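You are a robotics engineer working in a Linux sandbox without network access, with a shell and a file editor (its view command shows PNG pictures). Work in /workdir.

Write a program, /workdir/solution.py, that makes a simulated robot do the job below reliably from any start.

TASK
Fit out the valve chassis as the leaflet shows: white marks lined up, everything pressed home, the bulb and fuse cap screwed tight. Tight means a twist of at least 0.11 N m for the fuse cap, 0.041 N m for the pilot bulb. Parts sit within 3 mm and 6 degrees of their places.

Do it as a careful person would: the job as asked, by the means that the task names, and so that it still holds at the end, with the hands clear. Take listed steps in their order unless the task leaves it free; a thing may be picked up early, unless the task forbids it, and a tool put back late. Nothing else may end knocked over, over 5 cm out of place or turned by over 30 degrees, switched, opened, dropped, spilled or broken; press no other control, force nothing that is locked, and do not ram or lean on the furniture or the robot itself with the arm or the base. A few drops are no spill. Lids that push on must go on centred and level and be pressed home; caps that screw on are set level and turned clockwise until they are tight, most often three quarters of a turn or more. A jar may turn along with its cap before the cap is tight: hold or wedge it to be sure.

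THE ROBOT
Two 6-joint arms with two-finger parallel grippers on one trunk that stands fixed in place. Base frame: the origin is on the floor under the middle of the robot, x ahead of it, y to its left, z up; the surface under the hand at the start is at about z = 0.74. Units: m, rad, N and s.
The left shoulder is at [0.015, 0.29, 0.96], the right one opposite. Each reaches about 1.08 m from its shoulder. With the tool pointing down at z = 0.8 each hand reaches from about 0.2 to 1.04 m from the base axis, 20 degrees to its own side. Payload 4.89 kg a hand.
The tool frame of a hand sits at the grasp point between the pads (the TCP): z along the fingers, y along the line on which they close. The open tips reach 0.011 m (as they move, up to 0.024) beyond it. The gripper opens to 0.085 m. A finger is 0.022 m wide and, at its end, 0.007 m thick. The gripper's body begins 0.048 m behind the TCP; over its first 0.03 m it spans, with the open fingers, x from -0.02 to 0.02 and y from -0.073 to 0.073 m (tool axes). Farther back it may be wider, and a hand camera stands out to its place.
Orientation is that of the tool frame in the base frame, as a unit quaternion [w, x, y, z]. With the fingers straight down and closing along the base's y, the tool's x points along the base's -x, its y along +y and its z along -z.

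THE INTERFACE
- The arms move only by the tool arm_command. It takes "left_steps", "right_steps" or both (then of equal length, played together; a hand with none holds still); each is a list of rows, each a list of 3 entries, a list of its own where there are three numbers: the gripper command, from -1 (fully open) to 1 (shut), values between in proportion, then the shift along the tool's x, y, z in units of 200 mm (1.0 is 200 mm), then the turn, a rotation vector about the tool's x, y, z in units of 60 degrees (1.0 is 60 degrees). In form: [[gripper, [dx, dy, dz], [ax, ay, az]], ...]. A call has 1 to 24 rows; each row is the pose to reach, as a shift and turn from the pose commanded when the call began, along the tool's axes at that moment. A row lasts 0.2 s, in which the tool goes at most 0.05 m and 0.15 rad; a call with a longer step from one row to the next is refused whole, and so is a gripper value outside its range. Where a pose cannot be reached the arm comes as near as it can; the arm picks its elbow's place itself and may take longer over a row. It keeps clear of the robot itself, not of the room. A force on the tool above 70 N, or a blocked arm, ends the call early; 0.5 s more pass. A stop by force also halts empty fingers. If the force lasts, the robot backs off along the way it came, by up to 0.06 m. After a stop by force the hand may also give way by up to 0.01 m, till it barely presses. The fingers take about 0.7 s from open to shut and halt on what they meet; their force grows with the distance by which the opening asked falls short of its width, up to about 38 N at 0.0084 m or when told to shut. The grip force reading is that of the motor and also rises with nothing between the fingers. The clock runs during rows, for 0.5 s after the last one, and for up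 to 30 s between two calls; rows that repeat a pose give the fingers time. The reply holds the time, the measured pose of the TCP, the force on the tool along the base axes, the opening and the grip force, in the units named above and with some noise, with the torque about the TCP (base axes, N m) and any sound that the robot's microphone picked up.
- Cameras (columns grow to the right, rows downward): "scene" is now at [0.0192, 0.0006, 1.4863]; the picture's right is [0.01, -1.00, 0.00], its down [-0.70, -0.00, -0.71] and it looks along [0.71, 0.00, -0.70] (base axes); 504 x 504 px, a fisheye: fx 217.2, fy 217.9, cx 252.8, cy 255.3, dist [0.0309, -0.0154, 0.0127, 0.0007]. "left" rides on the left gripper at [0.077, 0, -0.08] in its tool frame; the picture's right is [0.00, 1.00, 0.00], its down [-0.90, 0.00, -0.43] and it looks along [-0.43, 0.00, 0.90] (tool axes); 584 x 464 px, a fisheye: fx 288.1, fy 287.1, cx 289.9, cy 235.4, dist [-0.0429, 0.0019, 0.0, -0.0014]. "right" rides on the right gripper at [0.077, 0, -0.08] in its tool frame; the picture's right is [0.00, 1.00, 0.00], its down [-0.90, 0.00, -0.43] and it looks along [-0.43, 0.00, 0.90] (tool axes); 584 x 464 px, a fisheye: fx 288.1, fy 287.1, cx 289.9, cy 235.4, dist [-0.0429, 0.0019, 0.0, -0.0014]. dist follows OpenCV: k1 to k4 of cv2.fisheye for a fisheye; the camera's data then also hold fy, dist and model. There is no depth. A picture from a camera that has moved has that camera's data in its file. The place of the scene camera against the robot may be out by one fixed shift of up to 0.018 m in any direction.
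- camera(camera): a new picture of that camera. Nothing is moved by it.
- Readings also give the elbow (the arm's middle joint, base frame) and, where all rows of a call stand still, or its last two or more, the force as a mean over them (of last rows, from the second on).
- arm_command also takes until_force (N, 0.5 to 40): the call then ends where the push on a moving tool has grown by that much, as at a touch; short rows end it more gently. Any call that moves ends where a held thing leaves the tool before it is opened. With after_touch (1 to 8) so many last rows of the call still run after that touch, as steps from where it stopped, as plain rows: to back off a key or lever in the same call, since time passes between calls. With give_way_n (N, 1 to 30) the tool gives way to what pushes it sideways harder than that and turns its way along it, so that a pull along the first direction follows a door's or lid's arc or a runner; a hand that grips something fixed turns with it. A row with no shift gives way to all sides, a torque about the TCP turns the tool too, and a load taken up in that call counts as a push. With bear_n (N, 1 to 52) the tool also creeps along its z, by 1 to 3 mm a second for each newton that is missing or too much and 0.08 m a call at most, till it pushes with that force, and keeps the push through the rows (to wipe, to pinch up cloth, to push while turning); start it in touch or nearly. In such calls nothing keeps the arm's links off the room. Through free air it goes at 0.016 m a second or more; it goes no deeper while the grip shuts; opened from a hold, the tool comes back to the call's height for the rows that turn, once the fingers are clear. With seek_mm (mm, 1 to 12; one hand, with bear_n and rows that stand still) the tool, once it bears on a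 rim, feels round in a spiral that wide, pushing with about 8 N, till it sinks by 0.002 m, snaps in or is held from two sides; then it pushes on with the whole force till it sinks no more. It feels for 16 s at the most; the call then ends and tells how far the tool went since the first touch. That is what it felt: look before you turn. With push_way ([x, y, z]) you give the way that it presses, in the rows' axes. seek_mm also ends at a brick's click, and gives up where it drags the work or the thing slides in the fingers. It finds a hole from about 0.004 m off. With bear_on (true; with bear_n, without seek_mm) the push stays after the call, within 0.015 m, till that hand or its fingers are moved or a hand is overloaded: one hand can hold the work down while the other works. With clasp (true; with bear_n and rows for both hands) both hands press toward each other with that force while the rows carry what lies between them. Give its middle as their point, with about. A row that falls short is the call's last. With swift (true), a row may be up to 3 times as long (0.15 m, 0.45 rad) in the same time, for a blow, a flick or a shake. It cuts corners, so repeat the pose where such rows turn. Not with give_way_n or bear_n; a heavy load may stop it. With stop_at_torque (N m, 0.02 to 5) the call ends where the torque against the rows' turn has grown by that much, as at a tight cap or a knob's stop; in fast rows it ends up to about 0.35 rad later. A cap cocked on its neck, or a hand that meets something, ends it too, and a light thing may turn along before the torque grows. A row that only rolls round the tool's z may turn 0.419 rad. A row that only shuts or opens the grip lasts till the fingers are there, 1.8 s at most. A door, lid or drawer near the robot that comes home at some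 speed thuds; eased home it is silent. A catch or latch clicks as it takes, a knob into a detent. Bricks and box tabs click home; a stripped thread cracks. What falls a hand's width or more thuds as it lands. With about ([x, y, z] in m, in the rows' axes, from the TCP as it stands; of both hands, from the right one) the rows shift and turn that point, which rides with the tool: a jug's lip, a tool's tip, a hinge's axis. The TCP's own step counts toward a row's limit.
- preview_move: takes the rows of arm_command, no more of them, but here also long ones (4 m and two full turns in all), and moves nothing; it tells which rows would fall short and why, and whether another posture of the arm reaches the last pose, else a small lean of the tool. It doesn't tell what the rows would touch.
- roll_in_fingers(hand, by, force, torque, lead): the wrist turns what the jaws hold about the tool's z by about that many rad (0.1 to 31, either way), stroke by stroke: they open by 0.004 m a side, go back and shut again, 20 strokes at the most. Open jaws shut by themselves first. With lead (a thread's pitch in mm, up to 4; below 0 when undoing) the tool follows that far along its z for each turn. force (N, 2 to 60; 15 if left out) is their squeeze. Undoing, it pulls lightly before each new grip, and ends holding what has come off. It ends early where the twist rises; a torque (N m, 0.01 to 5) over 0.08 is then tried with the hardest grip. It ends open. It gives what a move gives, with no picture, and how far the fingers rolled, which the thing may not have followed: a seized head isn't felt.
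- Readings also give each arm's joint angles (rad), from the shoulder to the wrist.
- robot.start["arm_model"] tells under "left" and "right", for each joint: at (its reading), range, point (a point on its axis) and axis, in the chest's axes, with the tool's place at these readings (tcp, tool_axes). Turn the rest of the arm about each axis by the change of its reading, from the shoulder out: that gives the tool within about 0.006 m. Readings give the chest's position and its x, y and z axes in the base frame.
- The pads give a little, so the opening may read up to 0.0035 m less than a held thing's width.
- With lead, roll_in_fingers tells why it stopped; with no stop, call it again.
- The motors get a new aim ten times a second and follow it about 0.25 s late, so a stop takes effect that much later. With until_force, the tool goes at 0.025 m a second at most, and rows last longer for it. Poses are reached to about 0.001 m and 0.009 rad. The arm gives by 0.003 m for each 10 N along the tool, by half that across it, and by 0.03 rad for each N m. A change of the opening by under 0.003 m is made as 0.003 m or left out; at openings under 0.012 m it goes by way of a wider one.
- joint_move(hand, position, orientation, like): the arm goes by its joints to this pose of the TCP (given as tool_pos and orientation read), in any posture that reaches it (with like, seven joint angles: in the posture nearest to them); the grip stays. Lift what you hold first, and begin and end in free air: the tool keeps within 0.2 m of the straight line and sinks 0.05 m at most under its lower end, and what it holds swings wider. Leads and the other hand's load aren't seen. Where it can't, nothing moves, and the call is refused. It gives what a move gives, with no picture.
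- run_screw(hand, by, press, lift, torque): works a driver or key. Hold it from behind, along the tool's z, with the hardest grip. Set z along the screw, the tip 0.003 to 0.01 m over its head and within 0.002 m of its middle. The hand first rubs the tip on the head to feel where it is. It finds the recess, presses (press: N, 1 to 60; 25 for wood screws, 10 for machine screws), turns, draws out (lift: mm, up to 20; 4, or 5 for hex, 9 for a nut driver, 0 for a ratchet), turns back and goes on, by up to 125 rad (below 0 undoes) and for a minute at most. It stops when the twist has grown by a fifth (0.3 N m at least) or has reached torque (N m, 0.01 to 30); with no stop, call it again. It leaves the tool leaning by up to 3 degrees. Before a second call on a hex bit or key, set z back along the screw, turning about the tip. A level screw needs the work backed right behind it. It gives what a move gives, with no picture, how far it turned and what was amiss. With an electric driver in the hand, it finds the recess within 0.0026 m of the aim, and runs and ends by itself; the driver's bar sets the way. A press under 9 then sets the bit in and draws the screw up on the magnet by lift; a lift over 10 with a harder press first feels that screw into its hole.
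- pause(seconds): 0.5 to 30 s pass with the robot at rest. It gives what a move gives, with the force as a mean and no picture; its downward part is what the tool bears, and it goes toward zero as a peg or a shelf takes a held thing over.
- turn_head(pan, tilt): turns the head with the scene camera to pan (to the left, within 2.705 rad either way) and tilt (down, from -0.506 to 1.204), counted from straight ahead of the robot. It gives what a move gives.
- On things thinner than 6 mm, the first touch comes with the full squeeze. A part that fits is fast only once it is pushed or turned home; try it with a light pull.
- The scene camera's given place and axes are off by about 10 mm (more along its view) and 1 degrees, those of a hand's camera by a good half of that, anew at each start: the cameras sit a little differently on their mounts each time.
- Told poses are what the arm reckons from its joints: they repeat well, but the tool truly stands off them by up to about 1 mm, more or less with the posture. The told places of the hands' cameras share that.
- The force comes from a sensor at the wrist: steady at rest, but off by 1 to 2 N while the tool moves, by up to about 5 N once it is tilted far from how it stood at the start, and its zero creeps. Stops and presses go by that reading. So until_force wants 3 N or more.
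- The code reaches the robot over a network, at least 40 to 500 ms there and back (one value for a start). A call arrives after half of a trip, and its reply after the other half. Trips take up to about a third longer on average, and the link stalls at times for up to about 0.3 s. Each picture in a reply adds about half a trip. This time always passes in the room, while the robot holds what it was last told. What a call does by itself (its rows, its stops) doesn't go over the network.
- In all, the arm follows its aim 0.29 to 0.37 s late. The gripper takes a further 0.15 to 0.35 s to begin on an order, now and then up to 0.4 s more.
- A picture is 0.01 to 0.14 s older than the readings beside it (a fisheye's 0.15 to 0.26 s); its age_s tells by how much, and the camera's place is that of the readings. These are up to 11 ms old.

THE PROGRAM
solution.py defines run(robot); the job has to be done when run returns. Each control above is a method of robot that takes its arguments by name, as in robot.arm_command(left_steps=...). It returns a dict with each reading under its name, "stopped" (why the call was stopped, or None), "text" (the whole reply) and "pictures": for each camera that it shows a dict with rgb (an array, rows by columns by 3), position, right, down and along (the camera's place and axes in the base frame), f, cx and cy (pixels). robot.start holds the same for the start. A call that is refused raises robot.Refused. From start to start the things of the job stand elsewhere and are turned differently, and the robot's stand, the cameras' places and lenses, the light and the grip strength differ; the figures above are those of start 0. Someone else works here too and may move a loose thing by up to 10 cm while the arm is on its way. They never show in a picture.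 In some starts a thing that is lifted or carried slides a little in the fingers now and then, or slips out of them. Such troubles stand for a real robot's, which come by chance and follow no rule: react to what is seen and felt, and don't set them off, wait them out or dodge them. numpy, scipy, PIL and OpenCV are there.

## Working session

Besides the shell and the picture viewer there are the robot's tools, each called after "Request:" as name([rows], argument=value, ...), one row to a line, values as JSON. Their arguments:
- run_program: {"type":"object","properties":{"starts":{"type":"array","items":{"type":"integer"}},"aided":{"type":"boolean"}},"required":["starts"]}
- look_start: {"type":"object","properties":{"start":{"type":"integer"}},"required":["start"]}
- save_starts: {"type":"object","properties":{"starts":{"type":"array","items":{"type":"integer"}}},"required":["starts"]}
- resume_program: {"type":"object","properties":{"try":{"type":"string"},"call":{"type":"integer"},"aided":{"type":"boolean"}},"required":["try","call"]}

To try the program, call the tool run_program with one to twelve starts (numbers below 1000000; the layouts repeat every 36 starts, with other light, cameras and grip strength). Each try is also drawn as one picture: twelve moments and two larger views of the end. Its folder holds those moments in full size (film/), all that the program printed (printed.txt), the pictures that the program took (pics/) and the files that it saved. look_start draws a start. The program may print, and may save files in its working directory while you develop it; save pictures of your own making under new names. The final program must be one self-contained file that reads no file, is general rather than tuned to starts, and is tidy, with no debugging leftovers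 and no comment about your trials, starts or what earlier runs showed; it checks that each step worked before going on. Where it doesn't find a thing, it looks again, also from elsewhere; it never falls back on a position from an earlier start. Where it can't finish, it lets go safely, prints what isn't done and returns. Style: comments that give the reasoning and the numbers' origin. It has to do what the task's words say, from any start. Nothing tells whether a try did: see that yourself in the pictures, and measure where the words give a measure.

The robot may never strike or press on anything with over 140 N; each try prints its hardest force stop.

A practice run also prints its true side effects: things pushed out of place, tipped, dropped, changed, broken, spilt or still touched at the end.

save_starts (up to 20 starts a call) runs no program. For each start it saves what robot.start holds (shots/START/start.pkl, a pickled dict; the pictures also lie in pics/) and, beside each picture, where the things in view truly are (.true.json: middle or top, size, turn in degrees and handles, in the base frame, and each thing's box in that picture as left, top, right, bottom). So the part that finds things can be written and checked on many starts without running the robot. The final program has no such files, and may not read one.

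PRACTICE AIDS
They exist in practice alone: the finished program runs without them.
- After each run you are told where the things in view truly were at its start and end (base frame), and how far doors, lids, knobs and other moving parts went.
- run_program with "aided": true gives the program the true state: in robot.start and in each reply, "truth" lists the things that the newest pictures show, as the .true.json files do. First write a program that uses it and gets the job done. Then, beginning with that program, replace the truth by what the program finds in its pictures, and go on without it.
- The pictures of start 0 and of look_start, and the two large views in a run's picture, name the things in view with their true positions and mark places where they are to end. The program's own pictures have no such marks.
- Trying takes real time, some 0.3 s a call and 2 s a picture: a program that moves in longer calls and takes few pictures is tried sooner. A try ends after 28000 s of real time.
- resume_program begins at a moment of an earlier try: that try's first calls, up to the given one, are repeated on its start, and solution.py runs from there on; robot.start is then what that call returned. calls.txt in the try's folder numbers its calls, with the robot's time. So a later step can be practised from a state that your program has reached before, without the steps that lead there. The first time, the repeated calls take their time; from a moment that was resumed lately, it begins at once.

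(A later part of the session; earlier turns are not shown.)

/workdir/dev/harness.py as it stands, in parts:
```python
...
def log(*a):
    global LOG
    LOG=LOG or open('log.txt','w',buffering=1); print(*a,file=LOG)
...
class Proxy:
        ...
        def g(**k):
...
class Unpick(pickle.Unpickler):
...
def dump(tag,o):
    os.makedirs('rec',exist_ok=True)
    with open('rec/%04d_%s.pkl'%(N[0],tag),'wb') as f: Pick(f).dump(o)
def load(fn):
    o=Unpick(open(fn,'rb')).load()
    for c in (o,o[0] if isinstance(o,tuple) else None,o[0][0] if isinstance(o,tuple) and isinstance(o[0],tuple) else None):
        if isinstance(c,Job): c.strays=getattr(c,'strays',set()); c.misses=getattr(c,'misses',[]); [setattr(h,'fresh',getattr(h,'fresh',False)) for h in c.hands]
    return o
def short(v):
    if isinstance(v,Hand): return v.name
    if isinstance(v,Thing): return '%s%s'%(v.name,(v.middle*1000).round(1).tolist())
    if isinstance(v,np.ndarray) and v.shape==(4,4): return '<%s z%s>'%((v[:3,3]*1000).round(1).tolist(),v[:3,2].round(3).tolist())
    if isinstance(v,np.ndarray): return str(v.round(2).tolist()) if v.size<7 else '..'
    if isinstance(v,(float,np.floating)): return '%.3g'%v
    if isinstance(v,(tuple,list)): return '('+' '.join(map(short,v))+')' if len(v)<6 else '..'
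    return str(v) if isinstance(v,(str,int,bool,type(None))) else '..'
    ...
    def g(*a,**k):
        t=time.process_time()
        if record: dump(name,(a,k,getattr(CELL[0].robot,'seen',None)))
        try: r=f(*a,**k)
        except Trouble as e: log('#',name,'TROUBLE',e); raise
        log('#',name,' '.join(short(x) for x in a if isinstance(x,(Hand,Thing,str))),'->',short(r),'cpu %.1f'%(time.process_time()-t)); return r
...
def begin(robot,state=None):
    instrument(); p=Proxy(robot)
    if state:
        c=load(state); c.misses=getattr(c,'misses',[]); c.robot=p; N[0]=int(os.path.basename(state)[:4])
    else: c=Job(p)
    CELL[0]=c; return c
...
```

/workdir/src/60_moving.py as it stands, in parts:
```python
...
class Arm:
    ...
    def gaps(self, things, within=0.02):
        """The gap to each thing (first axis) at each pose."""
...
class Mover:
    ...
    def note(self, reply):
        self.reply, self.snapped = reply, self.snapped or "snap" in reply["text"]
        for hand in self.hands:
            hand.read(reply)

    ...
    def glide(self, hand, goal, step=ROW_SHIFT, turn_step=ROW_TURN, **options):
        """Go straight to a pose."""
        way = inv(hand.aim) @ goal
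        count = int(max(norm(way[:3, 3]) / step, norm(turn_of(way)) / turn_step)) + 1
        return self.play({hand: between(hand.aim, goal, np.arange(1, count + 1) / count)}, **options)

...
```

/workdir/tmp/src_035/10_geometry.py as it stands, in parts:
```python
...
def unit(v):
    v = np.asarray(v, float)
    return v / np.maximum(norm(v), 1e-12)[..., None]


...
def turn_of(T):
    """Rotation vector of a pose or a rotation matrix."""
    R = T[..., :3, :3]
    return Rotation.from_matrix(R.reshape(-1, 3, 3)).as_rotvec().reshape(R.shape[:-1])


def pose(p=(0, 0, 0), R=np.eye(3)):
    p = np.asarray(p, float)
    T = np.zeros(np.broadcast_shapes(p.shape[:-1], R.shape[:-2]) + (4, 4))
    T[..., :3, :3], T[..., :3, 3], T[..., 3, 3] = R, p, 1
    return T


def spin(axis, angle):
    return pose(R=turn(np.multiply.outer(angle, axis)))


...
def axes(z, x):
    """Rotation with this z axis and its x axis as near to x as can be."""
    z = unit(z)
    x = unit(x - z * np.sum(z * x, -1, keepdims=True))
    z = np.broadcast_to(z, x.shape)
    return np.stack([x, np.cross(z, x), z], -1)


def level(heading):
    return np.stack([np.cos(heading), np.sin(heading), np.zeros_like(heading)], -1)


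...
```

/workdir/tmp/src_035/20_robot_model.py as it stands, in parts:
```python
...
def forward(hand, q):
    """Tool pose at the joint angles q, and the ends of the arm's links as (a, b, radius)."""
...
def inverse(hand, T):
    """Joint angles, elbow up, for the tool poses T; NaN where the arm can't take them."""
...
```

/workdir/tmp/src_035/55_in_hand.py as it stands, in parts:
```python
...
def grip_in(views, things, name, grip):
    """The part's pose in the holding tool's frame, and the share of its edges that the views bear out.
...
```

```bash
cd /workdir; cat src/20_robot_model.py; cat src/30_things.py
```

```text
# ---------------------------------------------------------------- the robot's body
# Link lengths and joint ranges are those of robot.start["arm_model"]; the ranges are narrowed
# so that the elbow and the wrist stay clear of their stretched (singular) postures, and the
# camera of its own forearm.

SIDE = {"left": 1, "right": -1}
UPPER_ARM, FOREARM, WRIST_OFFSET, WRIST, HAND = 0.425, 0.392, 0.134, 0.100, 0.242
JOINT_LOW = np.array([-1.5, -1.0, 0.30, 0.3, 0.25, -2.93])
JOINT_HIGH = np.array([1.3, 1.75, 2.65, 4.5, 2.38, 2.93])
FULL_OPENING = 0.085


def shoulder(hand):
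    return np.array([0.06, 0.42 * SIDE[hand], 0.96])


def forward(hand, q):
    """Tool pose at the joint angles q, and the ends of the arm's links as (a, b, radius)."""
    s = SIDE[hand]
    swing, lift, elbow, pitch, yaw, roll = np.moveaxis(q, -1, 0)[..., None]
    out = level(-s * swing[..., 0])
    inward = -s * np.cross(Z, out)
    slope = lift + elbow - pitch
    ahead, down = out * np.cos(slope) - Z * np.sin(slope), -Z * np.cos(slope) - out * np.sin(slope)
    knee = shoulder(hand) + UPPER_ARM * (np.sin(lift) * out + np.cos(lift) * Z)
    cuff = knee + FOREARM * (np.sin(lift + elbow) * out + np.cos(lift + elbow) * Z)
    bend = cuff + WRIST_OFFSET * inward
    wrist = bend + WRIST * ahead
    z = down * np.sin(yaw) + inward * np.cos(yaw)
    x = -ahead * np.cos(roll) + s * np.cross(z, ahead) * np.sin(roll)
    # The robot's own guard keeps the other wrist well off the upper arm and the elbow, so these get 25 mm more.
    links = [(shoulder(hand) + 0.138 * inward, knee + 0.138 * inward, 0.085),
             (knee - 0.02 * inward, knee + 0.16 * inward, 0.09), (knee, cuff, 0.048),
             (cuff - 0.02 * inward, bend, 0.048), (bend - 0.02 * ahead, wrist, 0.048),
             (wrist - 0.02 * z, wrist + 0.085 * z, 0.046)]
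    return pose(wrist + HAND * z, axes(z, x)), links


def inverse(hand, T):
    """Joint angles, elbow up, for the tool poses T; NaN where the arm can't take them."""
    s, z = SIDE[hand], T[..., :3, 2]
    wrist = T[..., :3, 3] - HAND * z - shoulder(hand)
    with np.errstate(invalid="ignore", divide="ignore"):
        heading = np.arctan2(wrist[..., 1], wrist[..., 0]) + s * np.arcsin(WRIST_OFFSET / norm(wrist[..., :2]))
        out = level(heading)
        yaw = np.arccos(np.clip(np.sum(z * -s * np.cross(Z, out), -1), -1, 1))
        slope = np.arctan2(-np.sum(z * out, -1), -z[..., 2])
        ahead = out * np.cos(slope)[..., None] - Z * np.sin(slope)[..., None]
        r, h = np.sum((wrist - WRIST * ahead) * out, -1), (wrist - WRIST * ahead)[..., 2]
        elbow = np.arccos((r * r + h * h - UPPER_ARM ** 2 - FOREARM ** 2) / (2 * UPPER_ARM * FOREARM))
        lift = np.arctan2(r, h) - np.arctan2(FOREARM * np.sin(elbow), UPPER_ARM + FOREARM * np.cos(elbow))
        x = T[..., :3, 0]
        roll = s * np.arctan2(np.sum(np.cross(ahead, x) * z, -1), -np.sum(ahead * x, -1))
        return np.stack([-s * heading, lift, elbow, lift + elbow - slope, yaw, roll], -1)


def room_in_joints(q):
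    """How far the joint nearest to a limit is from it; negative beyond it or out of reach."""
    return np.nan_to_num(np.minimum(q - JOINT_LOW, JOINT_HIGH - q).min(-1), nan=-1.0)


def tip_reach(opening):
    """How far the finger tips stand beyond the TCP: they swing on 57.5 mm links (11 to 24 mm)."""
    return np.sqrt(0.0575 ** 2 - (0.037 - (FULL_OPENING - opening) / 2) ** 2) - 0.033


@lru_cache(maxsize=None)
def hand_shape(opening_mm):
    """The gripper in its tool frame, from the task's figures and from side views of it."""
    y, tip = opening_mm / 2, tip_reach(opening_mm * MM) / MM
    swing = np.arcsin((y - 5.5) / 57.5)
    crank = np.array([30.6 + 31.5 * np.cos(0.57 - swing), -83.5 + 31.5 * np.sin(0.57 - swing)])
    solids = [box("robot", (-19, 19), (-38, 38), (-100, -75)), box("robot", (-19, 19), (-18, 18), (-75, -56)),
              rod("robot", (-160, -96), 39), box("robot", (-52, -26), (-16, 16), (-116, -80)),
              bar((35, 0, -117), (72, 0, -100), 6, 8), bar((89, 0, -107), (77, 0, -80), 15, 15)]
    for s in (-1, 1):
        solids += [box("robot", (-11, 11), sorted((s * y, s * (y + 7))), (tip - 38, tip)),
                   box("robot", (-7.5, 7.5), sorted((s * (y + 7), s * (y + 13))), (tip - 46, tip - 6.5)),
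                   bar((0, s * (y + 2), tip - 42), (0, s * (y + 31), tip - 53), 13.5, 6),
                   bar((0, s * 13, -78), (0, s * (y + 7), tip - 42), 19.5, 6),
                   bar((0, s * (y + 25), tip - 49), (0, s * crank[0], crank[1] - 4), 13.5, 6.5),
                   bar((0, s * 30, -84), (0, s * crank[0], crank[1]), 13.5, 7)]
    return Shape(*solids)


def gripper(opening):
    return hand_shape(int(round(np.clip(opening, 0, FULL_OPENING) / MM)))


# ---------------------------------------------------------------- the things of the job
# Sizes in mm, measured in close pictures. A part's frame has its origin at the end that goes
# in first, z along the part and -y toward its white mark.

BENCH_TOP = 0.74
DECK, SOCKET_TOP = 40, 54.5


def plug(colour, radius, top):
    return [rod("pins", (2, 14), 9.3, rims=(False, False)), rod(colour, (0, 14), 3.9, rims=(True, False)),
            rod(colour, (14, top), radius)]


def rounded(colour, half, radius, zs):
    """A square prism with rounded upright edges."""
    flat = half - radius
    cross = [box(colour, (-x, x), (-y, y), zs) for x, y in ((half, flat), (flat, half))]
    corners = [rod(colour, zs, radius, at) for at in itertools.product((-flat, flat), repeat=2)]
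    return [solid._replace(rims=(False, False)) for solid in cross + corners]


SHAPES = {
    "rectifier": Shape(*plug("red", 16, 30), *lathe("glass", (30, 14), (47, 16.8), (64, 19.5), (72, 18), (84, 13)),
                       *lathe("mirror", (84, 13), (96, 12), (103, 5))),
    "capacitor": Shape(*plug("black", 15.5, 26), rod("blue", (26, 83), 16), rod("mirror", (83, 84), 14)),
    "output valve": Shape(*plug("black", 16, 30), rod("glass", (30, 86), 14.5),
                          *lathe("mirror", (86, 14.5), (92.5, 10.5), (95, 3))),
    "small valve": Shape(*plug("yellow", 14.5, 30), rod("glass", (30, 67), 13),
                         *lathe("mirror", (67, 13), (73.5, 9.5), (76, 3))),
    "coil": Shape(*plug("black", 14, 20), *rounded("copper", 16, 4, (20, 76)),
                  *[box("label", (-x, x), (-y, y), (40, 58)) for x, y in ((12, 16.1), (16.1, 12))]),
    "can": Shape(rod("dark", (0, 0.3), 18), rod("silver", (0.3, 80.7), 19), rod("sheen", (80.7, 81), 18),
                 rod("dark", (81, 81.1), 5.5, rims=(False, True))),
    "bulb": Shape(rod("brass", (0, 9), 4), *lathe("opal", (9, 6), (23.5, 6), (27, 4.3))),
    "fuse": Shape(rod("silver", (0, 6.5), 3.1), rod("steel", (6.5, 25.5), 3.1), rod("silver", (25.5, 32), 3.1)),
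    "hood": Shape(rod("maroon", (0, 0.3), 8.5), rod("lacquer", (0.3, 3), 10.5), rod("lacquer", (3, 34), 10)),
    "fuse cap": Shape(rod("black", (0, 21), 10)),
    "small knob": Shape(rod("dark", (0, 0.2), 3.2), rod("brown", (0.2, 17.8), 12.5), rod("brass", (17.8, 18), 7.3)),
    "tuning knob": Shape(rod("dark", (0, 0.2), 3.2), rod("ivory", (0.2, 17.8), 16.7), rod("brass", (17.8, 18), 9.8)),
}

# Places on the chassis: x to the right and y to the back of one who reads its labels.
PLAIN_SOCKETS = [(-62, 66), (0, 66), (62, 66), (124, 66), (-62, 0), (62, 0)]
SKIRTED_SOCKETS = [(-124, 0), (0, 0), (124, 0)]
FUSE_HOLDER, LAMP_HOLDER, SHAFTS = (-128, -66), (-68, -66), [(0, -66), (62, -66), (124, -66)]


def chassis_solids():
    yield box("side", (-166, 166), (-98, 98), (0, DECK - 0.5))
    yield box("deck", (-166, 166), (-98, 98), (DECK - 0.5, DECK))
    for x, y in PLAIN_SOCKETS + SKIRTED_SOCKETS:
        if (x, y) in SKIRTED_SOCKETS:
            yield rod("deck", (DECK, SOCKET_TOP - 2), 17, (x, y))
        yield rod("socket", (SOCKET_TOP - 2 if (x, y) in SKIRTED_SOCKETS else DECK, SOCKET_TOP), 17, (x, y))
        yield rod("black", (SOCKET_TOP, SOCKET_TOP + 0.1), 4.3, (x, y), rims=(False, True))
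        yield box("paper", (x - 1.75, x + 1.75), (y - 16.9, y - 9.9), (SOCKET_TOP, SOCKET_TOP + 0.3))
    yield box("black", (-156, -92), (50, 75), (DECK, 94.5))
    yield box("yellow", (-143, -104), (37, 88), (48, 86))
    yield rod("black", (DECK, 61), 7, FUSE_HOLDER)
    yield rod("black", (DECK, 43), 11, LAMP_HOLDER)
    yield rod("steel", (43, 55.5), 8.2, LAMP_HOLDER)
    for at in SHAFTS:
        yield rod("brass", (DECK, 42), 7, at)
        yield rod("steel", (42, 55.5), 2.7, at)


SHAPES["chassis"] = Shape(*chassis_solids())
SHAPES["rack"] = Shape(box("wood", (-93, 93), (-93, 93), (0, 20)),
                       *[rod("hole", (20, 20.1), 10.5, at, rims=(False, True))
                         for at in itertools.product((-62, 0, 62), repeat=2)])
SHAPES["board"] = Shape(box("wood", (-93, 93), (-93, 93), (0, 16)))
FUSE_WELL = np.array([-66, 61.5, 4]) * MM  # the floor of the board's well for the fuse
# An A3 sheet that leans back by 19 degrees on a like sheet; x points away from the reader. It is
# found by its face. After that its pixels are ignored, and it is given a wide berth.
SHAPES["leaflet"] = Shape(box("paper", (0, 1), (-210, 210), (0, 297), spin(Y, 19 * DEG)))
LEAFLET_STAND = Shape(*[box("room", (-8, 8), (-220, 220), (0, 307), pose(X * x * MM, turn(Y * lean * DEG)))
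                        for x, lean in ((0, 19), (194, -19))], box("room", (10, 190), (-220, 220), (0, 20)))


def length_of(name):
    return max(s.T[2, 3] + s.half[2] for s in SHAPES[name].solids)


class Hole(NamedTuple):
    """Radii in mm: one within the hole, and two between which its rim lies."""
    middle: float
    inner: float
    outer: float
    contrast: float  # log of rim over middle; halfway between what the two ends show


class Kind(NamedTuple):
    """How a part is held and where it ends, in mm; heights are those of its foot over the bench."""
    depths: tuple  # how far down from its top the finger tips go, to put it in
    hold: float  # the length over which the pads should hold it
    rim: float  # height at which it meets its seat if it is off the middle
    inside: float  # below this height it has found its way in
    home: float
    funnel: float = 0  # depth of the chamfer that leads it in
    over: float = 0  # height of the part that it goes over
    pins: float = 0  # length of its pins; parts with pins are keyed and marked
    hole: Hole = None  # where only a hole tells its ends apart
    snaps: bool = True
    torque: float = 0  # N m at which a screwed part is tight
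    lean: float = 22  # degrees; a grasp that leans so far from its axis is as bad as one more hand-over


# A plug's spigot goes 3.5 mm into the socket before its key decides; it is in once it is 5 mm down.
PLUG = dict(rim=SOCKET_TOP, inside=SOCKET_TOP - 5, home=41, pins=14)
KNOB = Kind((11, 8, 6.5), 9, rim=55.5, inside=50, home=44, funnel=3.5, hole=Hole(1.5, 4.5, 6, 0.6))
KINDS = {
    "rectifier": Kind((48, 44), 12, **PLUG),
    "capacitor": Kind((24, 17), 18, **PLUG),
    "output valve": Kind((30, 23), 18, **PLUG),
    "small valve": Kind((27, 21), 16, **PLUG),
    "coil": Kind((22, 15), 18, **PLUG),
    "can": Kind((22, 15), 18, rim=SOCKET_TOP, inside=48, home=DECK, over=117, hole=Hole(4, 10, 15, 0.95)),
    "bulb": Kind((14, 11, 8), 8, rim=55.5, inside=53.3, home=47.3, snaps=False, torque=0.041, lean=45),
    "fuse": Kind((9, 7), 8, rim=61, inside=46, home=DECK, funnel=3, snaps=False),
    "hood": Kind((18, 12, 9), 12, rim=55.5, inside=51, home=45, over=74.5, hole=Hole(4, 8, 9.3, 0.6)),
    "fuse cap": Kind((12, 9, 7), 9, rim=61, inside=58.8, home=53.5, over=72, hole=Hole(5, 7.5, 8.5, 0.35),
                     snaps=False, torque=0.11, lean=7.5),
    "small knob": KNOB,
    "tuning knob": KNOB,
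}

# The leaflet's steps, in its order.
JOB = [("rectifier", (-62, 66)), ("capacitor", (0, 66)), ("output valve", (62, 66)), ("output valve", (124, 66)),
       *[("small valve", at) for at in SKIRTED_SOCKETS], ("coil", (-62, 0)), ("coil", (62, 0)),
       *[("can", at) for at in SKIRTED_SOCKETS], ("bulb", LAMP_HOLDER), ("fuse", FUSE_HOLDER),
       ("hood", LAMP_HOLDER), ("fuse cap", FUSE_HOLDER),
       ("small knob", SHAFTS[0]), ("small knob", SHAFTS[1]), ("tuning knob", SHAFTS[2])]
```

```bash
cd /workdir; grep -c "leant" runs/0[23]*/log.txt | grep -v ":0"; grep -h "leant\|struck\|touched\|bump\|brush" runs/03*/log.txt | grep -o "\['.*" | sed 's/[0-9]\+/N/g' | sort | uniq -c; grep -ho "\['.*" runs/037*/log.txt | sed 's/[0-9.-]\+/N/g' | cut -c1-110 | sort | uniq -c | sort -rn | head -20; grep -n "leant" runs/03[457]*/log.txt | cut -c1-260
```

```text
runs/036_start0/log.txt:3
runs/036_start15/log.txt:2
runs/036_start7/log.txt:4
runs/037_start39/log.txt:3
      3 ['the left forearm leant on something, up to N N', 'hardest press of base, trunk or arm so far: N N']
      1 ['the left forearm leant on something, up to N N', 'heard: thud', 'hardest press of base, trunk or arm so far: N N']
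      2 ['the left forearm leant on something, up to N N', 'stops so far: N']
      6 ['the right forearm leant on something, up to N N']
     96 ['heard: snap']
     73 ['fingers rolled: N', 'strokes: N']
     24 ['fingers rolled: N', 'strokes: N', 'stopped: the twist at the wrist rose to the torque asked for']
      3 ['the right forearm leant on something, up to N N']
runs/037_start39/log.txt:424:312 t614.5 6 {'until_force': 6}  r p[650.2, 153.7, 839.4] F[-0.2, 0.6, 2.2] M[-0.15, 0.17, -0.03] w38.0 g0 ['the right forearm leant on something, up to 13 N']
runs/037_start39/log.txt:425:313 t615.9 1   r p[650.5, 153.4, 838.2] F[-0.3, 0.5, 2.4] M[-0.15, 0.18, -0.03] w30.0 g0 ['the right forearm leant on something, up to 12 N']
runs/037_start39/log.txt:426:314 t617.5 1   r p[650.4, 153.9, 836.9] F[-0.2, 0.7, 2.3] M[-0.18, 0.14, -0.05] w26.4 g1 ['the right forearm leant on something, up to 8 N']
```

```bash
cd /workdir; export OMP_NUM_THREADS=1; grep -B2 -A1 "leant" runs/036*/log.txt | cut -c1-330 | head -50; ls runs/037_start39/rec | sed -n 28,50p; sed -n 305,316p runs/037_start39/calls.txt | cut -c1-300
```

```text
runs/036_start0/log.txt-295 t705.0 20   l p[685.5, 227.2, 861.8] F[0.1, -1.3, 1.4] M[0.29, -0.05, -0.09] w85.3 g0 r p[660.5, 156.8, 885.2] F[1.5, -5.0, -0.5] M[0.31, 0.08, 0.41] w24.8 g38
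runs/036_start0/log.txt-296 t707.2 4 {'until_force': 6}  r p[660.5, 156.5, 865.6] F[1.2, -4.4, 0.4] M[0.15, 0.13, 0.37] w24.8 g38
runs/036_start0/log.txt:297 t708.9 1   r p[660.3, 156.7, 867.3] F[1.7, -4.5, 0.1] M[0.19, 0.12, 0.42] w44.4 g0 ['the right forearm leant on something, up to 14 N']
runs/036_start0/log.txt:298 t713.0 16   r p[660.3, 156.7, 867.3] F[1.7, -4.5, 0.2] M[0.19, 0.13, 0.43] w44.4 g0 ['the right forearm leant on something, up to 14 N']
runs/036_start0/log.txt:299 t718.7 24   l p[480.2, 501.8, 1019.7] F[0.0, -0.3, 0.3] M[0.07, -0.01, 0.01] w85.3 g0 r p[480.8, -499.1, 1022.7] F[1.0, -0.5, -0.1] M[0.11, 0.12, 0.0] w44.4 g0 ['the right forearm leant on something, up to 14 N']
runs/036_start0/log.txt-300 t722.3 12   l p[704.5, 157.2, 915.9] F[-0.4, 0.4, -0.1] M[-0.06, -0.04, 0.0] w85.3 g0 r p[481.1, -501.1, 1020.6] F[0.6, -0.6, 0.0] M[0.09, 0.07, 0.05] w44.4 g0
--
runs/036_start15/log.txt-# pick_up small valve[586.1, 205.8, 754.1] -> left cpu 0.6
runs/036_start15/log.txt-135 t285.4 20   l p[713.9, -292.3, 870.6] F[0.1, 2.8, 2.1] M[0.16, 0.03, -0.1] w25.2 g39 r p[736.5, -361.5, 869.9] F[-0.1, -0.6, 1.0] M[-0.07, -0.02, -0.01] w85.1 g0
runs/036_start15/log.txt:136 t286.5 3 {'until_force': 6}  l p[713.8, -292.2, 867.7] F[0.3, 3.0, 2.0] M[0.11, 0.03, -0.13] w25.2 g38 STOP stopped in row 2 (left hand): the arm was blocked (forearm on something outside); the commanded pose is now th ['the left forearm leant on something, up to 25 N', 'stops so far: 1']
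runs/036_start15/log.txt:137 t288.6 0 {'seconds': 1.5}  l p[713.9, -292.3, 867.9] F[0.2, 3.0, 2.2] M[0.15, 0.02, -0.11] w25.2 g39 r p[736.3, -361.5, 869.9] F[0.0, -0.2, 0.9] M[-0.09, 0.0, -0.02] w85.1 g0 ['the left forearm leant on something, up to 4 N', 'stops so far: 1']
runs/036_start15/log.txt-138 t289.8 1   l p[713.9, -292.3, 867.9] F[0.3, 3.0, 2.4] M[0.14, 0.03, -0.12] w45.1 g0 ['stops so far: 1']
--
runs/036_start7/log.txt-# pick_up small valve[646.2, 322.1, 754.3] -> left cpu 0.5
runs/036_start7/log.txt-111 t257.7 18   l p[598.5, -129.9, 872.7] F[-0.2, 0.1, 1.7] M[0.09, 0.06, 0.13] w25.2 g51 r p[659.7, -135.6, 897.3] F[-1.9, -3.0, -1.7] M[0.46, -0.12, -0.22] w85.2 g0
runs/036_start7/log.txt:112 t259.9 4 {'until_force': 6}  l p[597.9, -130.5, 857.1] F[0.0, -0.2, 2.0] M[0.13, 0.1, 0.15] w25.2 g51 ['the left forearm leant on something, up to 43 N', 'hardest press of base, trunk or arm so far: 43 N']
runs/036_start7/log.txt:113 t261.4 1   l p[598.5, -130.8, 856.4] F[-0.2, -0.4, 2.0] M[0.11, 0.06, 0.19] w44.8 g0 ['the left forearm leant on something, up to 42 N', 'heard: thud', 'hardest press of base, trunk or arm so far: 43 N']
runs/036_start7/log.txt:114 t265.4 16   l p[598.5, -130.8, 856.4] F[-0.3, -0.3, 2.2] M[0.12, 0.08, 0.2] w44.8 g0 ['the left forearm leant on something, up to 34 N', 'hardest press of base, trunk or arm so far: 43 N']
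runs/036_start7/log.txt:115 t270.4 20   l p[480.1, 500.2, 1016.7] F[0.5, -0.6, -0.7] M[0.08, 0.08, -0.02] w44.8 g0 r p[481.3, -501.1, 1019.3] F[0.1, 0.4, -0.1] M[-0.05, 0.0, 0.01] w85.2 g0 ['the left forearm leant on something, up to 34 N', 'hardest press of base, trunk or arm so far: 43 N']
runs/036_start7/log.txt-116 t273.9 11   l p[480.5, 501.0, 1018.9] F[0.3, -0.3, -0.3] M[0.03, 0.04, -0.01] w44.8 g0 r p[654.5, -157.9, 921.0] F[-0.3, -0.5, -1.0] M[0.06, -0.04, -0.01] w85.2 g0 ['hardest press of base, trunk or arm so far: 43 N']
0289_state.pkl
0291_refresh.pkl
0293_located.pkl
0293_refresh.pkl
0308_grip_in.pkl
0326_grip_in.pkl
0351_state.pkl
0353_refresh.pkl
0355_located.pkl
0355_refresh.pkl
0370_grip_in.pkl
0385_grip_in.pkl
0409_state.pkl
0411_refresh.pkl
0413_located.pkl
0413_refresh.pkl
0429_grip_in.pkl
0446_grip_in.pkl
0470_state.pkl
0472_refresh.pkl
0474_located.pkl
0474_refresh.pkl
0489_grip_in.pkl
305 593.1 s arm_command
306 593.2 s camera
307 595.1 s arm_command
308 595.3 s camera
309 602.7 s arm_command
310 607.3 s arm_command
311 611.4 s arm_command
312 614.5 s arm_command
313 615.9 s arm_command
314 617.5 s arm_command
315 618.9 s arm_command
316 620.4 s arm_command
```

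```bash
cd /workdir; export OMP_NUM_THREADS=1; cat > tmp/t.py <<'E'
import sys,glob; sys.path.insert(0,'/workdir/dev')
from harness import *
c=load('runs/037_start39/rec/0289_state.pkl'); r=c.hands[1]
z=unit(np.array([650.2-615.2,153.7-127.8,839.4-873.5])); print(r.offset)
for p in ([615.2,127.8,873.5],[650.2,153.7,839.4],[650.4,153.9,837.0]):
    T=pose(np.array(p)*MM+r.offset,axes(z,X)); q=inverse('right',T); print('q',q.round(2))
    for i,(a,b,rad) in enumerate(forward('right',q)[1]):
        pts=np.linspace(a,b,40); g={t.name+str(j):t.gap(pts,0.3).min()-rad for j,t in enumerate(c.things)}
        k=min(g,key=g.get); print('  ',i,(a*1000).round(),(b*1000).round(),k,round(g[k]*1000), np.argmin(c.things[int(''.join(filter(str.isdigit,k)))].gap(pts,0.3)))
print([short(t) for t in c.fitted])
E
python3 tmp/t.py; ls runs/037_start39/pics | sed -n 55,75p
```

```text
[ 0.     0.001 -0.   ]
q [ 0.6   0.76  1.78  3.45  1.54 -2.29]
   0 [ -18. -306.  960.] [ 226. -141. 1267.] bench0 215 0
   1 [ 314. -271. 1267.] [ 213. -123. 1267.] bench0 210 0
   2 [ 303. -255. 1267.] [ 486. -131.  944.] output valve23 76 39
   3 [ 498. -147.  944.] [411. -20. 944.] output valve23 72 14
   4 [401. -27. 928.] [ 462.   15. 1022.] output valve23 105 6
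   5 [ 449.    6. 1035.] [516.  55. 970.] output valve23 89 39
q [ 0.6   0.89  1.63  3.42  1.54 -2.29]
   0 [ -18. -306.  960.] [ 255. -120. 1228.] bench0 215 0
   1 [ 344. -250. 1228.] [ 242. -102. 1228.] bench0 210 0
   2 [ 333. -234. 1228.] [ 522. -105.  910.] output valve23 23 39
   3 [ 533. -121.  910.] [446.   6. 910.] output valve23 16 13
   4 [436.  -1. 894.] [497.  41. 988.] output valve23 65 7
   5 [ 484.   32. 1001.] [551.  81. 936.] output valve23 82 35
q [ 0.6   0.89  1.63  3.43  1.54 -2.29]
   0 [ -18. -306.  960.] [ 256. -119. 1226.] bench0 215 0
   1 [ 345. -250. 1226.] [ 243. -101. 1226.] bench0 210 0
   2 [ 334. -233. 1226.] [ 522. -104.  907.] output valve23 21 39
   3 [ 533. -121.  907.] [446.   6. 907.] output valve23 15 13
   4 [436.  -1. 891.] [497.  41. 986.] output valve23 64 7
   5 [485.  32. 998.] [551.  81. 933.] output valve23 80 34
['rectifier[741.7, -42.0, 832.5]', 'capacitor[679.7, -41.8, 823.0]', 'output valve[617.7, -41.7, 828.5]', 'output valve[555.7, -41.6, 828.5]']
055_left.json
055_left.png
056_right.json
056_right.png
059_left.json
059_left.png
060_right.json
060_right.png
063_left.json
063_left.png
065_left.json
065_left.png
077_right.json
077_right.png
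079_right.json
079_right.png
081_right.json
081_right.png
084_right.json
084_right.png
098_left.json
```

```bash
cd /workdir
cat > solution.py <<'E'
import sys; sys.path.insert(0,'/workdir/dev')
from harness import *
def run(robot):
    c=begin(robot,'/workdir/runs/037_start39/rec/0289_state.pkl'); c.note(robot.start); l,r=c.hands
    for h in c.hands: h.aim,h.way_out=h.tool,None
    l.asked=0; r.asked=0.038
    log('joints',robot.start['right_joint angles'],robot.start['right_elbow'],inverse('right',r.tool).round(3),forward('right',inverse('right',r.tool))[1][2],robot.start['right_orientation'])
    T0=r.tool.copy(); top=np.array([0.5557,-0.0416,0.876]); D=[]
    c.glide(l,pose(np.array([0.0,0.25,0.15]))@l.aim)
    def at(a,b,h):
        T=T0.copy()
        for _ in range(12):
            q=inverse('right',T); cuff=forward('right',q)[1][2][1]; out=level(q[0]); inw=np.cross(Z,out)
            T[:3,3]+=top-a*MM*out-b*MM*inw+Z*h*MM-cuff
        return T
    for a,b in [(64,33),(80,33),(45,33),(20,33),(0,33),(64,0),(45,0),(20,0),(64,-30),(45,-30),(20,-30),(20,-55),(20,-75),(64,70),(45,70),(20,70),(45,110),(20,110),(45,134),(20,134),(20,170)]:
        c.glide(r,pose(Z*0.06)@r.aim if r.aim[2,3]<at(a,b,100)[2,3]-0.02 else r.aim); c.glide(r,at(a,b,110),hold=2); hit=None
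        for h in range(90,0,-4):
            T=at(a,b,h); arm=r.at(T[None]); g=min(t.gap(arm.points,0.02).min() for t in c.things)
            if g<0.008: hit='hand'; break
            c.glide(r,T)
            if 'leant' in c.reply['text']: hit=[x for x in c.reply['text'].split('\n') if 'leant' in x]; break
        cuff=forward('right',inverse('right',r.tool))[1][2][1]
        log('PROBE',a,b,h,round((cuff[2]-top[2])/MM),hit,inverse('right',r.tool).round(2)); D.append((a,b,h,hit,r.tool))
        if (a,b)==(64,33): robot.camera(camera='scene'); robot.camera(camera='left')
        c.glide(r,at(a,b,110),hold=2)
    dump('probes',D)
E
```

```text
(no output)
```

Request:
resume_program(try="037_start39", call=311, aided=true)

```text
start 39: the program ran to its end; ended at 1016 s after 374 calls; force stops 0; side effects: wj small is still touched; picture: runs/038_start39/film.png
truly, at the start (base frame, m): valve chassis middle [0.68, 0.024, 0.787], turned 180.0 degrees; long fuse middle [0.624, -0.218, 0.76], turned -89.0 degrees; rectifier valve middle [0.867, 0.276, 0.759], turned -89.0 degrees; smoothing capacitor middle [0.553, 0.196, 0.756], turned -29.0 degrees; output valve middle [0.576, 0.514, 0.755], turned -175.0 degrees; output valve middle [0.879, 0.482, 0.755], turned -131.0 degrees; small valve middle [0.67, 0.183, 0.754], turned 177.0 degrees; small valve middle [0.767, 0.526, 0.754], turned 135.0 degrees; small valve middle [0.801, 0.172, 0.754], turned 55.0 degrees; coil module middle [0.566, 0.402, 0.756], turned 67.0 degrees; coil module middle [0.93, 0.359, 0.756], turned 130.0 degrees; screening can middle [0.521, -0.315, 0.759], turned -27.0 degrees; screening can middle [0.916, -0.289, 0.759], turned -30.0 degrees; screening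 can middle [0.532, -0.245, 0.758], turned -62.0 degrees; pilot bulb middle [0.963, -0.212, 0.746], turned -9.0 degrees; fuse cap middle [0.637, -0.335, 0.766], turned 25.0 degrees
truly, at the end (base frame, m): valve chassis middle [0.68, 0.024, 0.787], turned 180.0 degrees; rectifier valve middle [0.741, -0.042, 0.833], turned 180.0 degrees; smoothing capacitor middle [0.679, -0.042, 0.823], turned 180.0 degrees; output valve middle [0.617, -0.042, 0.829], turned 179.0 degrees; output valve middle [0.556, -0.041, 0.829], turned -178.0 degrees; small valve middle [0.676, 0.423, 0.961], turned 174.0 degrees; small valve middle [0.767, 0.526, 0.754], turned 135.0 degrees; small valve middle [0.801, 0.172, 0.754], turned 55.0 degrees; coil module middle [0.566, 0.402, 0.756], turned 67.0 degrees; coil module middle [0.93, 0.359, 0.756], turned 130.0 degrees; screening can middle [0.521, -0.315, 0.759], turned -27.0 degrees; screening can middle [0.916, -0.289, 0.759], turned -30.0 degrees; screening can middle [0.532, -0.245, 0.758], turned -62.0 degrees; pilot bulb middle [0.963, -0.212, 0.746], turned -9.0 degrees; bulb hood middle [0.703, -0.328, 0.766], turned 171.0 degrees; valve holder middle [0.723, 0.34, 0.75], turned -90.0 degrees
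```

```bash
cd /workdir; grep "PROBE\|joints" runs/038_start39/log.txt | cut -c1-250; ls runs/038_start39/pics | tail
```

```text
joints [0.613, 0.757, 0.0, 1.768, 3.412, 1.59, 1.62] [0.2949, -0.246, 1.2692] [0.613 0.759 1.767 3.413 1.59  1.621] (array([ 0.299, -0.252,  1.268]), array([ 0.484, -0.121,  0.948]), 0.048) [0.196, 0.44, 0.789, 0.382]
PROBE 64 33 26 27 ['the right forearm leant on something, up to 6 N'] [0.6  0.9  1.63 3.42 1.58 1.61]
PROBE 80 33 18 22 hand [0.6  0.89 1.68 3.46 1.58 1.61]
PROBE 45 33 46 50 ['the right forearm leant on something, up to 24 N'] [0.6  0.89 1.57 3.35 1.58 1.61]
PROBE 20 33 58 60 ['the right forearm leant on something, up to 15 N'] [0.6  0.91 1.48 3.28 1.58 1.61]
PROBE 0 33 58 60 ['the right forearm leant on something, up to 20 N'] [0.6  0.94 1.41 3.24 1.58 1.61]
PROBE 64 0 34 35 ['the right forearm leant on something, up to 9 N'] [0.65 0.89 1.63 3.4  1.62 1.65]
PROBE 45 0 50 54 ['the right forearm leant on something, up to 29 N'] [0.65 0.88 1.57 3.34 1.62 1.65]
PROBE 20 0 62 64 ['the right forearm leant on something, up to 18 N'] [0.65 0.9  1.48 3.27 1.62 1.65]
PROBE 64 -30 2 3 None [0.7  0.95 1.62 3.45 1.66 1.68]
PROBE 45 -30 42 43 ['the right forearm leant on something, up to 5 N'] [0.7  0.9  1.57 3.35 1.66 1.68]
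PROBE 20 -30 54 55 ['the right forearm leant on something, up to 11 N'] [0.7  0.92 1.48 3.29 1.66 1.68]
PROBE 20 -55 22 22 ['the right forearm leant on something, up to 5 N'] [0.74 0.97 1.48 3.33 1.69 1.7 ]
PROBE 20 -75 2 1 None [0.77 1.01 1.48 3.37 1.71 1.72]
PROBE 64 70 18 22 hand [0.54 0.91 1.63 3.43 1.54 1.58]
PROBE 45 70 18 22 hand [0.54 0.93 1.57 3.39 1.54 1.58]
PROBE 20 70 30 33 ['the right forearm leant on something, up to 19 N'] [0.54 0.95 1.49 3.33 1.54 1.57]
PROBE 45 110 18 22 hand [0.48 0.92 1.59 3.4  1.48 1.54]
PROBE 20 110 38 39 ['the right forearm leant on something, up to 8 N'] [0.47 0.93 1.51 3.32 1.48 1.53]
PROBE 45 134 22 26 hand [0.44 0.91 1.61 3.4  1.46 1.51]
PROBE 20 134 38 43 ['the right forearm leant on something, up to 27 N'] [0.43 0.92 1.53 3.32 1.45 1.5 ]
PROBE 20 170 62 65 hand [0.38 0.86 1.57 3.31 1.4  1.48]
375_scene.json
375_scene.png
376_left.json
376_left.png
```

```bash
cd /workdir; export OMP_NUM_THREADS=1; grep -n "def roll_to" -A12 src/*.py; cat > tmp/t.py <<'E'
import sys,glob; sys.path.insert(0,'/workdir/dev')
from harness import *
for run in sys.argv[1:]:
  o=[]
  for fn in sorted(glob.glob('runs/%s/rec/*grip_in.pkl'%run)):
    (views,things,name,grip),_,_=load(fn)
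    side='left' if views[0].name=='right' else 'right'
    a=views[0].holder; d=turn_of(inv(a)@views[1].holder)[2]
    tools=a@spin(Z,np.sign(d)*np.arange(0,241,5)*DEG)
    g=Arm(side,tools,0.03,(SHAPES[name],grip),True).gaps(things,0.03)
    if g.min()<0.012: o.append((os.path.basename(fn)[:4],things[g.min(1).argmin()].name,round(g.min()/MM),5*int(g.min(0).argmin())))
  print(run,o)
E
grep -n "class View" -A22 src/40_views.py
```

```text
src/75_surveying.py:63:    def roll_to(self, hand, tool):
src/75_surveying.py-64-        """Rows that only roll may be three times as long as others."""
src/75_surveying.py-65-        angle = turn_of(inv(hand.aim) @ tool)[2]
src/75_surveying.py-66-        count = int(abs(angle) / 0.35) + 1
src/75_surveying.py-67-        if not self.play({hand: hand.aim @ spin(Z, angle * np.arange(1, count + 1) / count)}, hold=2):
src/75_surveying.py-68-            raise Trouble("stopped in a roll: " + self.halt)
src/75_surveying.py-69-
src/75_surveying.py-70-    def look_at(self, points, distance, shun=()):
src/75_surveying.py-71-        """A view of each hand's point; both at once where the arms leave each other room."""
src/75_surveying.py-72-        goals = {hand: self.vantage(hand, point, distance, shun) for hand, point in points.items()}
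src/75_surveying.py-73-        goals = {hand: T for hand, T in goals.items() if T is not None}
src/75_surveying.py-74-        together = len(goals) == 2 and self.clearance([goals[h][None] for h in self.hands])[0] > 0.012
src/75_surveying.py-75-        views = []
5:class View:
6-    """A hand camera's picture, with where that hand stood and what of the robot may be in it."""
7-
8-    def __init__(self, picture, hand, tool, mount, body, holder=None):
9-        self.rgb = np.asarray(picture["rgb"])
10-        self.focal = np.array([picture["f"], picture["fy"]], np.float32)
11-        self.centre = np.array([picture["cx"], picture["cy"]], np.float32)
12-        self.dist = [float(k) for k in picture["dist"]]
13-        self.hand, self.tool, self.camera, self.body = hand, tool, tool @ mount, body
14-        self.holder = holder  # the other hand's tool pose
15-
16-    def stretch(self, angle):
17-        k, a2 = self.dist, angle * angle
18-        return 1 + a2 * (k[0] + a2 * (k[1] + a2 * (k[2] + a2 * k[3])))
19-
20-    def pixels(self, p):
21-        """Fisheye projection of points in the camera's frame."""
22-        r = np.sqrt(p[..., 0] ** 2 + p[..., 1] ** 2) + 1e-9
23-        angle = np.minimum(np.arctan2(r, p[..., 2]), 1.4)
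24-        return p[..., :2] * (angle * self.stretch(angle) / r)[..., None] * self.focal + self.centre
25-
26-    def inside(self, uv):
27-        """The picture ends at its frame and at the lens's image circle."""
```

```bash
cd /workdir; awk '/^549 /,/^594 /' runs/037_start50/log.txt | cut -c1-200
```

```text
549 t1048.3 5   l p[740.5, 277.1, 854.2] F[0.0, 2.4, -0.4] M[-0.02, 0.0, 0.27] w31.9 g38
550 camera right
# grip_in coil -> (<[-19.4, 0.1, 28.0] z[0.871, -0.003, -0.491]> 0.492) cpu 1.8
# mark_in coil -> None cpu 0.1
551 t1055.4 17   l p[748.4, 100.8, 798.6] F[0.0, 1.9, -0.8] M[-0.25, 0.1, 0.19] w31.9 g38 r p[721.2, 59.0, 892.8] F[-0.3, 0.8, -0.9] M[-0.11, -0.03, -0.04] w44.8 g0
552 t1058.2 6 {'until_force': 6}  r p[728.9, 74.5, 844.8] F[0.1, 0.1, -0.5] M[-0.02, 0.0, 0.01] w44.8 g0
553 t1059.7 1   r p[728.9, 74.5, 844.7] F[0.1, 0.1, -0.1] M[-0.03, 0.0, 0.0] w35.6 g0
554 t1061.3 1   r p[728.9, 74.5, 844.7] F[-0.5, 0.3, -0.6] M[-0.04, -0.06, -0.03] w31.9 g1
555 t1062.8 1   r p[728.9, 74.5, 844.7] F[-0.3, 0.1, 0.0] M[-0.09, -0.01, 0.02] w31.9 g34
556 t1064.2 1   l p[748.4, 100.7, 798.6] F[0.6, 1.6, -0.2] M[-0.21, 0.15, 0.13] w40.9 g0
557 t1065.8 4   l p[773.6, 121.1, 829.8] F[-16.1, -9.9, -32.7] M[1.94, -2.26, -0.25] w40.9 g0
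# hand_over left -> right cpu 0.2
558 t1072.2 24   l p[797.6, 78.2, 828.6] F[0.9, 2.2, -0.2] M[-0.25, 0.14, 0.12] w85.1 g0 r p[720.1, 70.7, 837.1] F[-0.3, 2.0, -1.2] M[-0.18, -0.04, -0.28] w31.9 g34
559 t1073.2 1   l p[797.7, 78.2, 828.5] F[0.6, 2.3, -0.4] M[-0.27, 0.13, 0.14] w85.1 g0 r p[720.1, 70.7, 837.3] F[-0.3, 1.9, -0.8] M[-0.2, -0.01, -0.26] w31.9 g34
560 camera left
561 t1075.3 5   r p[719.9, 71.1, 836.9] F[-0.6, 2.2, -1.6] M[-0.17, -0.1, -0.31] w31.9 g34
562 camera left
563 t1078.2 9   r p[719.7, 70.8, 837.1] F[-0.4, 2.2, -1.6] M[-0.18, -0.09, -0.28] w31.9 g34
564 camera left
565 t1080.3 5   r p[719.6, 70.9, 836.7] F[-0.1, 2.3, -1.6] M[-0.17, -0.06, -0.28] w31.9 g34
566 camera left
# grip_in coil -> (<[0.7, 0.1, 84.8] z[-0.007, -0.001, -1.0]> 0.618) cpu 1.0
# mark_in coil -> 3.14 cpu 0.1
# make_ready left -> (right 0) cpu 5.8
567 t1087.6 20   l p[583.9, 450.6, 1093.8] F[-0.4, -0.1, 0.3] M[-0.03, -0.02, -0.01] w85.1 g0 r p[723.9, -21.5, 948.3] F[-0.1, 0.2, -1.1] M[-0.02, -0.02, 0.0] w31.9 g34
568 t1090.5 10   l p[478.1, 499.2, 1020.0] F[-0.1, -0.6, 0.0] M[0.04, 0.01, -0.02] w85.1 g0 r p[698.7, -55.2, 910.8] F[0.1, -0.8, -0.4] M[0.11, 0.01, 0.03] w31.9 g34
569 camera right
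# fitted_upright chassis[760.8, -52.6, 787.2] -> (<[760.9, -52.6, 740.2] z[0.0, 0.0, 1.0]> 0.878) cpu 0.1
570 t1093.1 5 {'until_force': 6}  r p[698.9, -56.2, 883.8] F[0.2, -1.3, -0.3] M[0.18, 0.01, 0.03] w31.9 g33
571 t1094.6 3   r p[700.1, -55.8, 883.7] F[-0.2, -0.9, -0.4] M[0.12, -0.04, 0.02] w31.9 g34
# bring_over right -> <[699.1, -55.6, 866.0] z[0.007, -0.001, -1.0]> cpu 0.6
572 t1095.8 2   r p[698.6, -55.3, 882.2] F[0.1, -0.7, -0.6] M[0.09, 0.01, 0.02] w31.9 g34
573 t1099.5 21 {'until_force': 10}  r p[699.0, -55.5, 873.3] F[1.0, -0.7, -3.6] M[0.14, -0.09, 0.05] w31.9 g34 STOP stopped in row 15 (right hand): the force on the tool changed by as much as was aske
# foot 48.1
# foot 48.1
# enter right -> None cpu 0.0
# foot 48.1
574 t1100.7 2   r p[699.0, -55.5, 873.3] F[0.3, -0.9, -0.4] M[0.12, -0.04, 0.04] w31.9 g34
575 t1101.9 2   r p[698.6, -55.6, 873.3] F[2.3, -0.4, 2.2] M[0.12, -0.17, 0.03] w31.9 g34
576 t1103.1 2   r p[698.8, -55.5, 873.3] F[1.0, -1.1, 4.8] M[0.13, -0.12, 0.04] w31.9 g34
577 t1104.4 2   r p[699.0, -55.3, 872.3] F[0.6, -1.4, 6.6] M[0.12, -0.02, 0.04] w31.9 g34
578 t1105.6 2   r p[699.1, -55.3, 872.2] F[-0.1, -1.4, 8.8] M[0.07, -0.01, 0.03] w31.9 g33
579 t1106.8 2   r p[698.7, -55.3, 871.8] F[0.7, -1.3, 11.2] M[0.05, -0.07, 0.03] w31.9 g33
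580 t1108.1 2   r p[698.9, -55.4, 871.3] F[-0.5, -1.7, 14.2] M[0.05, 0.05, 0.03] w31.9 g34
581 t1109.3 2   r p[698.7, -55.7, 871.2] F[-0.1, -0.6, 16.3] M[0.18, 0.05, 0.05] w31.9 g34
582 t1110.5 2   r p[698.6, -55.5, 870.9] F[0.2, -1.9, 17.9] M[0.12, 0.07, 0.04] w31.9 g34
583 t1111.8 2   r p[698.9, -55.8, 870.7] F[-0.7, -1.1, 21.3] M[0.19, 0.12, 0.04] w31.9 g34
584 t1113.0 2   r p[698.9, -55.5, 870.6] F[-1.1, -2.6, 24.0] M[0.13, 0.12, 0.02] w31.9 g34
585 t1114.2 2   r p[698.8, -55.7, 870.0] F[-1.7, -1.8, 25.2] M[0.2, 0.14, 0.03] w31.9 g34
586 t1115.5 2   r p[698.9, -55.8, 869.9] F[-1.9, -1.4, 28.1] M[0.18, 0.19, 0.03] w31.9 g34
587 t1116.7 2   r p[698.9, -56.1, 865.9] F[1.1, -0.3, 22.1] M[0.23, -0.03, 0.03] w31.9 g34 ['heard: snap']
588 t1117.9 2   r p[698.9, -56.0, 865.9] F[0.7, -0.5, -4.1] M[0.12, -0.06, 0.03] w31.9 g34
# push right -> None cpu 0.1
589 t1119.8 1   r p[699.0, -56.0, 866.0] F[0.3, -1.2, 0.1] M[0.17, 0.06, 0.04] w40.9 g0
590 t1121.0 2   r p[698.7, -56.2, 901.5] F[-0.1, -1.0, -1.2] M[0.15, -0.03, 0.01] w40.9 g0
# put_in right -> None cpu 0.7
591 t1122.8 1   r p[698.7, -56.2, 901.3] F[0.0, -1.0, -0.8] M[0.14, -0.01, 0.01] w0.0 g24
592 t1124.4 3   l p[480.0, 500.5, 1019.9] F[-1.4, -0.6, 0.4] M[0.02, -0.18, -0.02] w85.1 g0 r p[698.9, -56.0, 905.6] F[0.1, -1.3, -0.8] M[0.18, 0.03, 0.01] w0.0 g24
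593 t1128.9 21 {'until_force': 4}  r p[698.2, -56.1, 881.4] F[0.0, -1.2, 0.2] M[0.17, -0.01, 0.03] w0.0 g24 STOP stopped in row 19 (right hand): the force on the tool changed by as much as was asked; 
594 t1130.1 2   r p[699.0, -56.1, 905.5] F[-0.2, -1.3, -0.9] M[0.17, -0.01, -0.01] w0.0 g24
```

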